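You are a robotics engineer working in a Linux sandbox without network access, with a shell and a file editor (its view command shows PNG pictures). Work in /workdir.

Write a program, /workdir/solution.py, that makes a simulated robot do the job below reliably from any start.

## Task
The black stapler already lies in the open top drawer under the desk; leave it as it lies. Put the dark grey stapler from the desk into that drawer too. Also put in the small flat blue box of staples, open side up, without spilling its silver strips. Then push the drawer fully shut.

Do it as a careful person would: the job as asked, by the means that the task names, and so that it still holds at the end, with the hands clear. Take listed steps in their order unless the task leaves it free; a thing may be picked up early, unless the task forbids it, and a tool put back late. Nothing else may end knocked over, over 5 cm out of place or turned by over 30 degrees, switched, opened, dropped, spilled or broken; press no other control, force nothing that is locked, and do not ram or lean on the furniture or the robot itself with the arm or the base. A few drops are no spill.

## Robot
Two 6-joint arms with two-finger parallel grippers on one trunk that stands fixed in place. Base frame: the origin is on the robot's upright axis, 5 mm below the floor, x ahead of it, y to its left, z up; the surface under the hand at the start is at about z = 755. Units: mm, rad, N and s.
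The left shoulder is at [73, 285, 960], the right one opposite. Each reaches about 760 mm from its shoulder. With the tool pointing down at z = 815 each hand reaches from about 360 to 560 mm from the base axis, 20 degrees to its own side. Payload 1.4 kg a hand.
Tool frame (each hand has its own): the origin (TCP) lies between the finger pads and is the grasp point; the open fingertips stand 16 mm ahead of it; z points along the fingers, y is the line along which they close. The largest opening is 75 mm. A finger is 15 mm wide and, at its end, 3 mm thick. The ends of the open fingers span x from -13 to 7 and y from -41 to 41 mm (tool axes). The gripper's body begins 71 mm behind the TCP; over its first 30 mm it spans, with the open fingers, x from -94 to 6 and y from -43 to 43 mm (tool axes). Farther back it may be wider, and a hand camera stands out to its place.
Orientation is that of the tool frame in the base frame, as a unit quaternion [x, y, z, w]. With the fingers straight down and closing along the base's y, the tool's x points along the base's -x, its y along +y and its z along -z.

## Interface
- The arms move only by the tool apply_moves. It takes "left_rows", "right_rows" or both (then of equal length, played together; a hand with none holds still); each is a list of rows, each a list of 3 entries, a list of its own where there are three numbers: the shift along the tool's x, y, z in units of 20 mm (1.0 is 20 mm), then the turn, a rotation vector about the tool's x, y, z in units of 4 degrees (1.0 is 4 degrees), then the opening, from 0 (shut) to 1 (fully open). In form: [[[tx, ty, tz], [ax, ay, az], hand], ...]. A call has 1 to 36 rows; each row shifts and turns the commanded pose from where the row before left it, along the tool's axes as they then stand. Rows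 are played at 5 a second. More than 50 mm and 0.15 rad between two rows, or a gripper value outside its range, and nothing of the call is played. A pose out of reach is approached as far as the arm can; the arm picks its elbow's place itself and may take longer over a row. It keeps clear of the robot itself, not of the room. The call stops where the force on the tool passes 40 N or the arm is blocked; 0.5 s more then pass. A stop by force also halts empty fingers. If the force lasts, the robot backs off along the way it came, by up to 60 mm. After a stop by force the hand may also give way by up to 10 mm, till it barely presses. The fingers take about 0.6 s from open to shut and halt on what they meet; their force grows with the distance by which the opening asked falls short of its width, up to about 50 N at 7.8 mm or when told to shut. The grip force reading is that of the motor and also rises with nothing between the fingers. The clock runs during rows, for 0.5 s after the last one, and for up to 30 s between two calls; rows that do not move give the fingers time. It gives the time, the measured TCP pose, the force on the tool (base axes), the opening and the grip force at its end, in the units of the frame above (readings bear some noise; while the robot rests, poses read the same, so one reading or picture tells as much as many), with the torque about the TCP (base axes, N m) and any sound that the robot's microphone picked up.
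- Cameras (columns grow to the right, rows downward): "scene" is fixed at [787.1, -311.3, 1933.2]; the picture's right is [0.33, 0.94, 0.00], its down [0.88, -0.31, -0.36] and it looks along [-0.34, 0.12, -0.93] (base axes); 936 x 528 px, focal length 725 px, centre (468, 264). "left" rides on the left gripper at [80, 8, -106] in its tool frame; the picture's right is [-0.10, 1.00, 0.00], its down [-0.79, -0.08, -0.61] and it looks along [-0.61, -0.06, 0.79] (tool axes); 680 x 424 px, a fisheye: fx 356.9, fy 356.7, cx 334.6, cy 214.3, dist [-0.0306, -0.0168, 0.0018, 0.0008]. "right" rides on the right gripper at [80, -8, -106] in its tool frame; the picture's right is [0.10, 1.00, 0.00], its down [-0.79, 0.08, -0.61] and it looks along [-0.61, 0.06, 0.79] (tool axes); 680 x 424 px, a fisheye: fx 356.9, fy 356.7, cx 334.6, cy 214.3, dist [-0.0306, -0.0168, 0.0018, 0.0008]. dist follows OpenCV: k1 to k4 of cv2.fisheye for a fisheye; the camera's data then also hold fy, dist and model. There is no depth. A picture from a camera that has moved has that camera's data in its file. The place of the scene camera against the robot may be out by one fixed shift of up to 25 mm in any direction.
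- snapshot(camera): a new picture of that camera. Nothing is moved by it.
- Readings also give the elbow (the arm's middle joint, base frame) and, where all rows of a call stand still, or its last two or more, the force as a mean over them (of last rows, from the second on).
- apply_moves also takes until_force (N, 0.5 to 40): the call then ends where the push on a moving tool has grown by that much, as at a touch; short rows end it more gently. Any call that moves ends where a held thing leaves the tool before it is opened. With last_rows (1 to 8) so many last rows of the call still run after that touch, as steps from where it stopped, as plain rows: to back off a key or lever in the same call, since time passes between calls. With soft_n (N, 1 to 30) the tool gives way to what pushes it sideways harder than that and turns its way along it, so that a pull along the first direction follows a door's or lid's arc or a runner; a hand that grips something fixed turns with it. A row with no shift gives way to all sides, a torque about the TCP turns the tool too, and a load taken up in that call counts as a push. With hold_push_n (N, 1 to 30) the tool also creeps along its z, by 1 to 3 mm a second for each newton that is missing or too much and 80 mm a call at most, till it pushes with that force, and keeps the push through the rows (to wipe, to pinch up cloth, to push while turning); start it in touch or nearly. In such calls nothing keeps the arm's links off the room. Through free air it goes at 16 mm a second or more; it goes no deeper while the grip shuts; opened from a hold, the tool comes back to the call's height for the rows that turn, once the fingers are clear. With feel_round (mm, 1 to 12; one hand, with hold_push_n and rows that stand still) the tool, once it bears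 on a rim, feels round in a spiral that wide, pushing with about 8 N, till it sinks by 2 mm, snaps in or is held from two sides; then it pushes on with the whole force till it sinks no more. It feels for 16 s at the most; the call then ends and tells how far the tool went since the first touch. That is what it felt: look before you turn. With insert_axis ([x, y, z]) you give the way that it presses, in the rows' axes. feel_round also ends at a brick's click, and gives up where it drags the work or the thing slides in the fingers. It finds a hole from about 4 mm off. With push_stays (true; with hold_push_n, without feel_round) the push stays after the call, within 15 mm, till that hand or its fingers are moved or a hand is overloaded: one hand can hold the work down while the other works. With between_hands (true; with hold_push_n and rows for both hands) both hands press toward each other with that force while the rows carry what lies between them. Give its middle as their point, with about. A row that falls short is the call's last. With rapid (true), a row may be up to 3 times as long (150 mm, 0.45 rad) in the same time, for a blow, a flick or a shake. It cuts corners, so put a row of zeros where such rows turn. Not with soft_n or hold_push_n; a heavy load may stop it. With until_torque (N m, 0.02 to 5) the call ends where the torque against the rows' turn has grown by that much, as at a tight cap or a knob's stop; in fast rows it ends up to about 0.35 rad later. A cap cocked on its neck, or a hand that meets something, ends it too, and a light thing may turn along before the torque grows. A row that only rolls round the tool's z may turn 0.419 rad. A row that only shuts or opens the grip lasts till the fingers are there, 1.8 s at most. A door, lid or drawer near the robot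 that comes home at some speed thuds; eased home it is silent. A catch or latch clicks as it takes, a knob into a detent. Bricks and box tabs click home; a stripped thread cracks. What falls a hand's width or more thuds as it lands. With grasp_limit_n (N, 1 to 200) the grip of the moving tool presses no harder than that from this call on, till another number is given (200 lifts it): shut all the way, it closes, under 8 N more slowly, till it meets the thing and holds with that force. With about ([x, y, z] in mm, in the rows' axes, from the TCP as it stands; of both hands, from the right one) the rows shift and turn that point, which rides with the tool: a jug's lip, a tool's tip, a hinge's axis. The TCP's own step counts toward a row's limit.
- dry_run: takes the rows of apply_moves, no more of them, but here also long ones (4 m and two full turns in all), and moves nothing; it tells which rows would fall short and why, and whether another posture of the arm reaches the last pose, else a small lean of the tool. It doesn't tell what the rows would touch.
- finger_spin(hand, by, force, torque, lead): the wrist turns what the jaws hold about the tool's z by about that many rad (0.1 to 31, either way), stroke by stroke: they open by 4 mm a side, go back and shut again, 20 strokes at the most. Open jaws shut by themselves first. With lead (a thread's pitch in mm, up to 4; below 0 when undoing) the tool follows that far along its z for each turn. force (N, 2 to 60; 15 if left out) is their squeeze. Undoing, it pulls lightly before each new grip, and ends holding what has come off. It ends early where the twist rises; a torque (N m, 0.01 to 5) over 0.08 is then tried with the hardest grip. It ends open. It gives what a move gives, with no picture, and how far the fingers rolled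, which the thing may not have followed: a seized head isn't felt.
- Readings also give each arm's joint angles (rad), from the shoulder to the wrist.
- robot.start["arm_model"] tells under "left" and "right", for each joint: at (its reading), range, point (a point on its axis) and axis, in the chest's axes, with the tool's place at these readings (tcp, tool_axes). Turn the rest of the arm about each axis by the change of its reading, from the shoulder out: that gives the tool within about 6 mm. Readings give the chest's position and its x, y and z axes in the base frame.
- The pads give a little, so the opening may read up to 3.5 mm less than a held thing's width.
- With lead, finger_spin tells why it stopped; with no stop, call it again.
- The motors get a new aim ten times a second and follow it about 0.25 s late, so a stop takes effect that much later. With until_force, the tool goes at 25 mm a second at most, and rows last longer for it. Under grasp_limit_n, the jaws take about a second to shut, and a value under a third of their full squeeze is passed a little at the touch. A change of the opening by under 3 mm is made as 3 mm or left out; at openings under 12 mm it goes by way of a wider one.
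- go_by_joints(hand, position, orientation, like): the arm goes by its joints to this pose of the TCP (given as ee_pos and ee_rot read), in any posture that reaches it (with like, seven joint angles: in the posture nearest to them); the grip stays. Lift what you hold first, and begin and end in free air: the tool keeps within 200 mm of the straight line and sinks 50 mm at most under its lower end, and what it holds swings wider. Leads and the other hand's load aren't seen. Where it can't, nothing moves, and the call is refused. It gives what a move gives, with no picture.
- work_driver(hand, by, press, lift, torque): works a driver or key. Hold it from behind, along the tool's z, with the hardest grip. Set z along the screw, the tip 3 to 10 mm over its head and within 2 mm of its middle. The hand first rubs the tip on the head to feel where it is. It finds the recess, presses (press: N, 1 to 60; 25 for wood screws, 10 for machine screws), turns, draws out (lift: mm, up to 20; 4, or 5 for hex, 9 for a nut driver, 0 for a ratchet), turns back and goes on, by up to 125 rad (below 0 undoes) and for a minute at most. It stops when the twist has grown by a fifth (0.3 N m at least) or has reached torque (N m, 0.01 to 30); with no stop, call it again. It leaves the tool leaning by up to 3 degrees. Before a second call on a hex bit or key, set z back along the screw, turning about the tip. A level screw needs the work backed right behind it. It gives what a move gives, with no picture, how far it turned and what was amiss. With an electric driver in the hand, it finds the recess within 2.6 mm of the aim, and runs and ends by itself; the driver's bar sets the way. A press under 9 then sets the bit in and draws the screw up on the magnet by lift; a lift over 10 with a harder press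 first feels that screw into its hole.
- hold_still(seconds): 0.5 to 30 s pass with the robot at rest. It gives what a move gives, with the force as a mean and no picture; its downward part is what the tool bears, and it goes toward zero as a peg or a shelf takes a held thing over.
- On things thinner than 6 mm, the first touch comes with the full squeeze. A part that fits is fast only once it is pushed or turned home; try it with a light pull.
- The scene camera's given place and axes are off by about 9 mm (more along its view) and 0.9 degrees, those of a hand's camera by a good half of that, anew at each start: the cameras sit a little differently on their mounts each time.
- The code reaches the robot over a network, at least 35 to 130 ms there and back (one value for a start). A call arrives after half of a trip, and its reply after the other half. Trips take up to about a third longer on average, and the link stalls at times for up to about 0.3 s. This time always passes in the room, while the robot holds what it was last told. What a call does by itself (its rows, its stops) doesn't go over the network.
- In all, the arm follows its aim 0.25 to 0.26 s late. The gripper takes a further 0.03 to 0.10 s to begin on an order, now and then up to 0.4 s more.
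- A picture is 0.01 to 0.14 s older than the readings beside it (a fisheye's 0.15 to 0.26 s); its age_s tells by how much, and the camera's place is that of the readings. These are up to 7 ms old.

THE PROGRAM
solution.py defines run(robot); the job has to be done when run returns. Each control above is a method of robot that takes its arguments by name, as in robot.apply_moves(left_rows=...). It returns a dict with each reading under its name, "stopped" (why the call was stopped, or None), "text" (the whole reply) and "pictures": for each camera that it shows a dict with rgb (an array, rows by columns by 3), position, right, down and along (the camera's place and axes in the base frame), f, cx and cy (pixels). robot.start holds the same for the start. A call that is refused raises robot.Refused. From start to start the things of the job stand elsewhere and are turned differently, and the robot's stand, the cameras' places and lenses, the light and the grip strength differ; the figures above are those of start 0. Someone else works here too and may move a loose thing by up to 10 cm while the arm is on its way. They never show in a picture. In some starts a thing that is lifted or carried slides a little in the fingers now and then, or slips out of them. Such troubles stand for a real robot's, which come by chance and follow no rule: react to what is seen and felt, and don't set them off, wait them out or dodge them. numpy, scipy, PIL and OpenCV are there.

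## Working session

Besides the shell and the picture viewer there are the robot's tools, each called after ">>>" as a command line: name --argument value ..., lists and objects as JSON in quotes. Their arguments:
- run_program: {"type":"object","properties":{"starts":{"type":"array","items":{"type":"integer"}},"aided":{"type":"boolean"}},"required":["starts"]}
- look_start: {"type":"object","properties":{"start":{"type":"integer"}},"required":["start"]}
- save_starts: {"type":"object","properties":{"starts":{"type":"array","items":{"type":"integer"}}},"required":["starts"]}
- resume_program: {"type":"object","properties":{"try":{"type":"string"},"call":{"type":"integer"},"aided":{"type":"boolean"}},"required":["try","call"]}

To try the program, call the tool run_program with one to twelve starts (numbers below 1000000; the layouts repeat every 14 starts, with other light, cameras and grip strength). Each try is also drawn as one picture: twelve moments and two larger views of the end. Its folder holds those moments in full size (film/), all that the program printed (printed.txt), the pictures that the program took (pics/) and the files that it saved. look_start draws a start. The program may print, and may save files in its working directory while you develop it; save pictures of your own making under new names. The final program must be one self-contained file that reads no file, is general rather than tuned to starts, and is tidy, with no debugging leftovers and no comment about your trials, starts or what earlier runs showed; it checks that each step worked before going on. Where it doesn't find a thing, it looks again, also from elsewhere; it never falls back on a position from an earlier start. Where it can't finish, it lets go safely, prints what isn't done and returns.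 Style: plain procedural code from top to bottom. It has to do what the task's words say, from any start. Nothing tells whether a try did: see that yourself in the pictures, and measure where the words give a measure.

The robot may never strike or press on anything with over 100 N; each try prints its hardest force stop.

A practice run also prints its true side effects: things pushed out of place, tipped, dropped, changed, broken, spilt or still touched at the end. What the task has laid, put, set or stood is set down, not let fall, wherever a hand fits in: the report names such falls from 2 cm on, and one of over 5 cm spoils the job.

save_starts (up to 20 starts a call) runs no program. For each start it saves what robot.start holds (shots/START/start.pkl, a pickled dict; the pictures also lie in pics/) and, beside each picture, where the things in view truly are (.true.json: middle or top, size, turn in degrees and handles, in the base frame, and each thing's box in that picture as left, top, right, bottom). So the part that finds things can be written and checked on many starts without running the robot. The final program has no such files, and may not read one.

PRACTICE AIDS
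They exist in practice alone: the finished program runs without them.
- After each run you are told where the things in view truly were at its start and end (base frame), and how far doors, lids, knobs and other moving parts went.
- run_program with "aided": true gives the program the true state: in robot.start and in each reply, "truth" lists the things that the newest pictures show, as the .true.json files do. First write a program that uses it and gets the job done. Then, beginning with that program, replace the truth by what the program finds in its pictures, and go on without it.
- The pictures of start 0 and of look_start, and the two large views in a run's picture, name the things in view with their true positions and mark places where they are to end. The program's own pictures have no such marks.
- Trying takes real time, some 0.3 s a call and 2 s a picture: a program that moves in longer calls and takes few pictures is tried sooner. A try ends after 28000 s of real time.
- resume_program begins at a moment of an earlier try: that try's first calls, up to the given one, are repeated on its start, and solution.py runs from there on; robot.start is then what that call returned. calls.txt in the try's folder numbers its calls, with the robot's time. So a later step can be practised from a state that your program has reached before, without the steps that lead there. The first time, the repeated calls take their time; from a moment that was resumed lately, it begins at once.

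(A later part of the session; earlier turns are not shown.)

View /workdir/runs/043_start810/film.png

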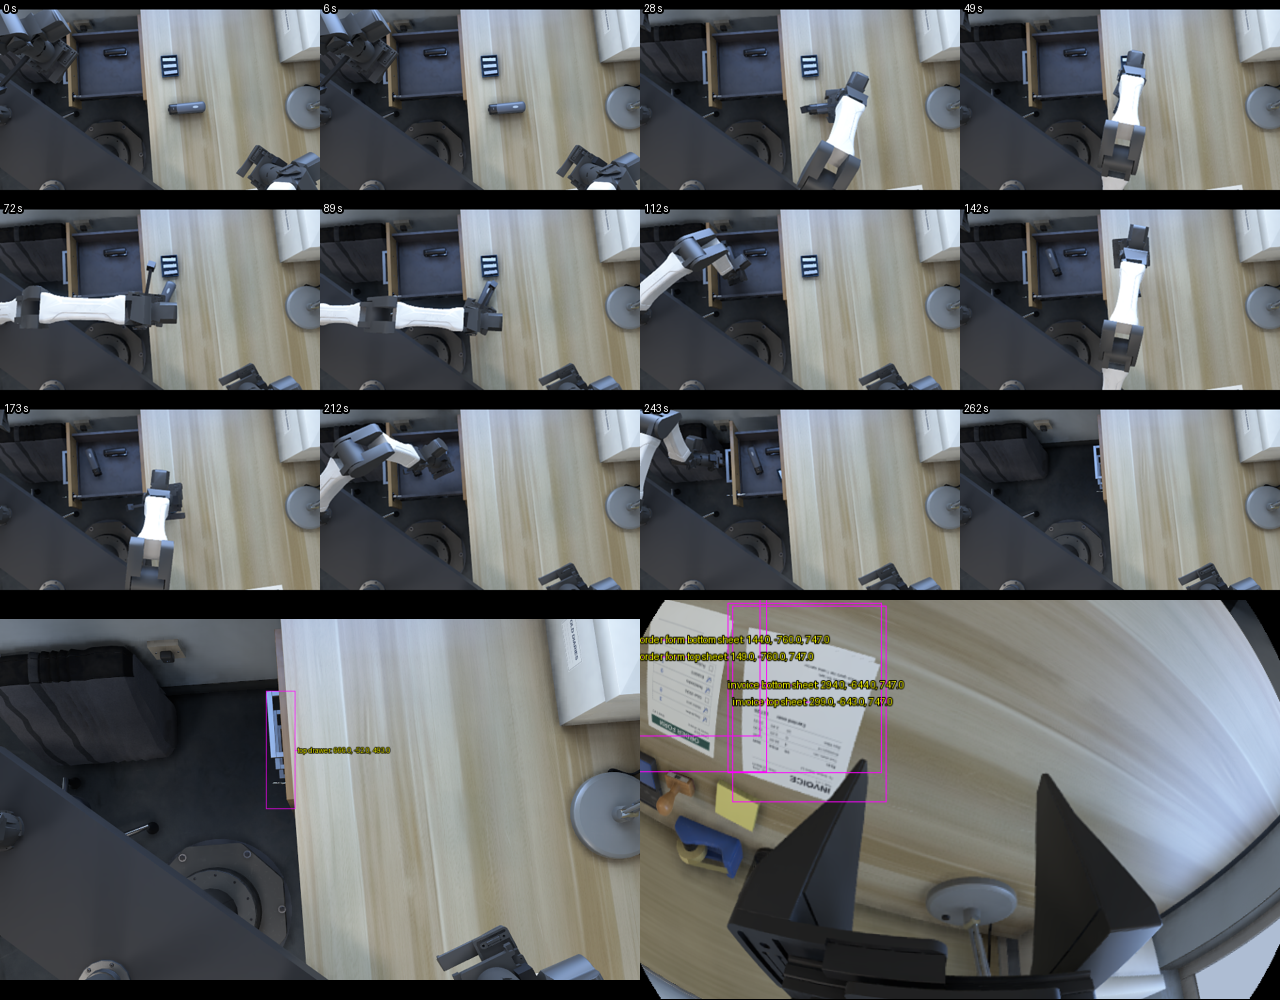

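```bash
cd /workdir; ls runs/043_start810/pics | grep png | tr '\n' ' '; echo; ls runs/043_start810/film; echo; ls runs/043_start800/pics | grep png | tr '\n' ' '; echo; cut -c1-170 runs/043_start800/calls.txt | head -90
```

```text
000_left.png 000_right.png 000_scene.png 001_right.png 002_left.png 003_scene.png 004_scene.png 005_scene.png 009_right.png 012_right.png 014_right.png 025_right.png 028_right.png 040_right.png 046_left.png 049_left.png 051_left.png 066_left.png 070_left.png 072_left.png 084_left.png 088_right.png 091_right.png 093_right.png 104_right.png 107_right.png 118_right.png 122_left.png 124_left.png 126_left.png 137_left.png 141_left.png 143_left.png 155_left.png 156_scene.png 157_right.png 158_left.png 160_left.png 174_left.png 176_scene.png 
00_0s.png
01_6s.png
02_28s.png
03_49s.png
04_72s.png
05_89s.png
06_112s.png
07_142s.png
08_173s.png
09_212s.png
10_243s.png
11_262s.png

000_left.png 000_right.png 000_scene.png 001_right.png 002_left.png 003_scene.png 004_scene.png 005_scene.png 009_right.png 012_right.png 014_right.png 026_right.png 032_scene.png 035_right.png 037_right.png 039_right.png 053_right.png 059_scene.png 060_right.png 062_left.png 066_scene.png 069_right.png 071_right.png 073_right.png 086_right.png 089_right.png 091_right.png 103_right.png 106_right.png 108_right.png 110_right.png 119_right.png 123_right.png 125_right.png 136_right.png 137_scene.png 141_left.png 155_left.png 156_scene.png 
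1 1.4 s snapshot
2 2.0 s snapshot
3 2.6 s snapshot
4 4.0 s snapshot
5 5.3 s snapshot
6 12.9 s apply_moves
7 16.1 s apply_moves
8 16.2 s snapshot
9 18.5 s apply_moves
10 18.6 s snapshot
11 20.5 s apply_moves
12 20.6 s snapshot
13 22.2 s apply_moves
14 24.0 s apply_moves
15 25.3 s apply_moves
16 26.3 s apply_moves
17 27.3 s apply_moves
18 28.2 s apply_moves
19 29.0 s apply_moves
20 31.3 s apply_moves
21 33.1 s apply_moves
22 33.1 s snapshot
23 40.7 s apply_moves
24 41.8 s apply_moves
25 43.4 s apply_moves
26 45.1 s apply_moves
27 45.2 s snapshot
28 55.2 s apply_moves
29 55.2 s snapshot
30 57.5 s apply_moves
31 57.5 s snapshot
32 59.2 s apply_moves
33 59.3 s snapshot
34 60.9 s apply_moves
35 62.4 s apply_moves
36 63.8 s apply_moves
37 64.8 s apply_moves
38 65.7 s apply_moves
39 66.7 s apply_moves
40 67.4 s apply_moves
41 68.2 s apply_moves
42 70.3 s apply_moves
43 72.1 s apply_moves
44 72.1 s snapshot
45 77.2 s apply_moves
46 78.3 s apply_moves
47 79.9 s apply_moves
48 81.7 s apply_moves
49 81.7 s snapshot
50 88.8 s snapshot
51 107.6 s snapshot
52 117.2 s apply_moves
53 117.3 s snapshot
54 133.7 s apply_moves
55 133.7 s snapshot
56 135.9 s apply_moves
57 135.9 s snapshot
58 137.7 s apply_moves
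59 137.8 s snapshot
60 139.3 s apply_moves
61 141.1 s apply_moves
62 142.4 s apply_moves
63 143.4 s apply_moves
64 144.3 s apply_moves
65 145.3 s apply_moves
66 146.1 s apply_moves
67 146.9 s apply_moves
68 148.9 s apply_moves
69 150.6 s apply_moves
70 150.7 s snapshot
71 157.7 s apply_moves
72 157.8 s snapshot
73 160.3 s apply_moves
74 160.3 s snapshot
75 162.5 s apply_moves
76 164.0 s apply_moves
77 164.9 s apply_moves
78 165.9 s apply_moves
79 166.8 s apply_moves
80 167.8 s apply_moves
81 168.6 s apply_moves
82 169.7 s apply_moves
83 171.1 s apply_moves
84 172.8 s apply_moves
85 172.9 s snapshot
86 178.4 s apply_moves
87 178.4 s snapshot
88 180.3 s apply_moves
89 180.4 s snapshot
90 182.3 s apply_moves
```

```bash
cd /workdir/dev; python3 - <<'E'
import cv2,numpy as np
names="005_scene 014_right 026_right 032_scene 035_right 039_right 053_right 059_scene 066_scene 069_right 073_right 086_right 089_right 091_right 103_right 106_right".split()
t=[]
for n in names:
    im=cv2.imread('../runs/043_start800/pics/%s.png'%n)
    im=cv2.resize(im,(500,296),interpolation=cv2.INTER_AREA)
    im=(255*(im/255)**0.75).astype('u1')
    cv2.putText(im,n,(6,22),0,.7,(0,0,255),2);t.append(im)
cv2.imwrite('slip_800.png',np.vstack([np.hstack(t[i:i+4]) for i in range(0,16,4)]))
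E
for d in ../runs/043_start*; do md5sum < $d/solution.py; done | sort | uniq -c
```

```text
     12 13b185e1d12ebbf154aacb1f3f5a5e53  -
```

View /workdir/dev/slip_800.png

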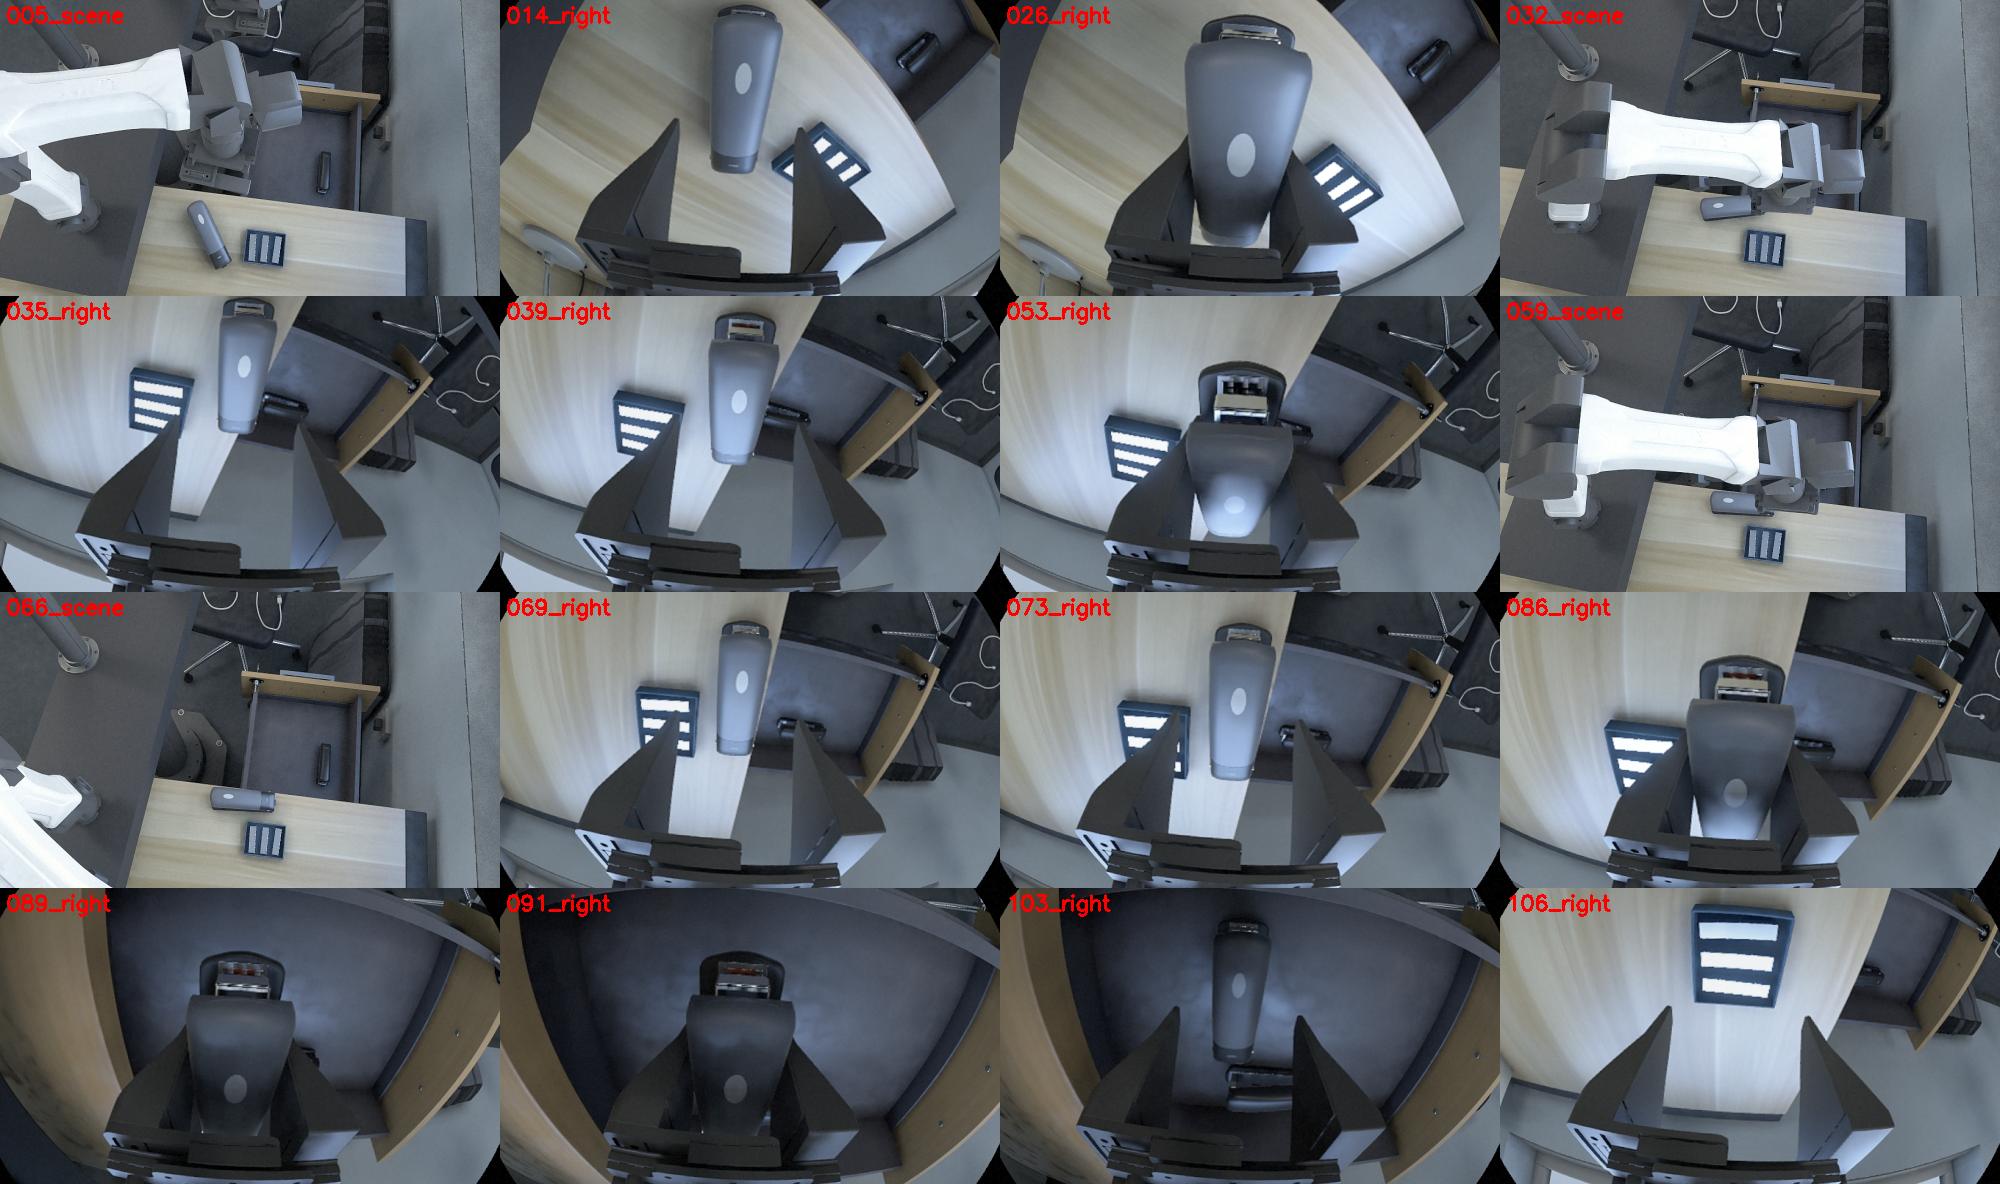

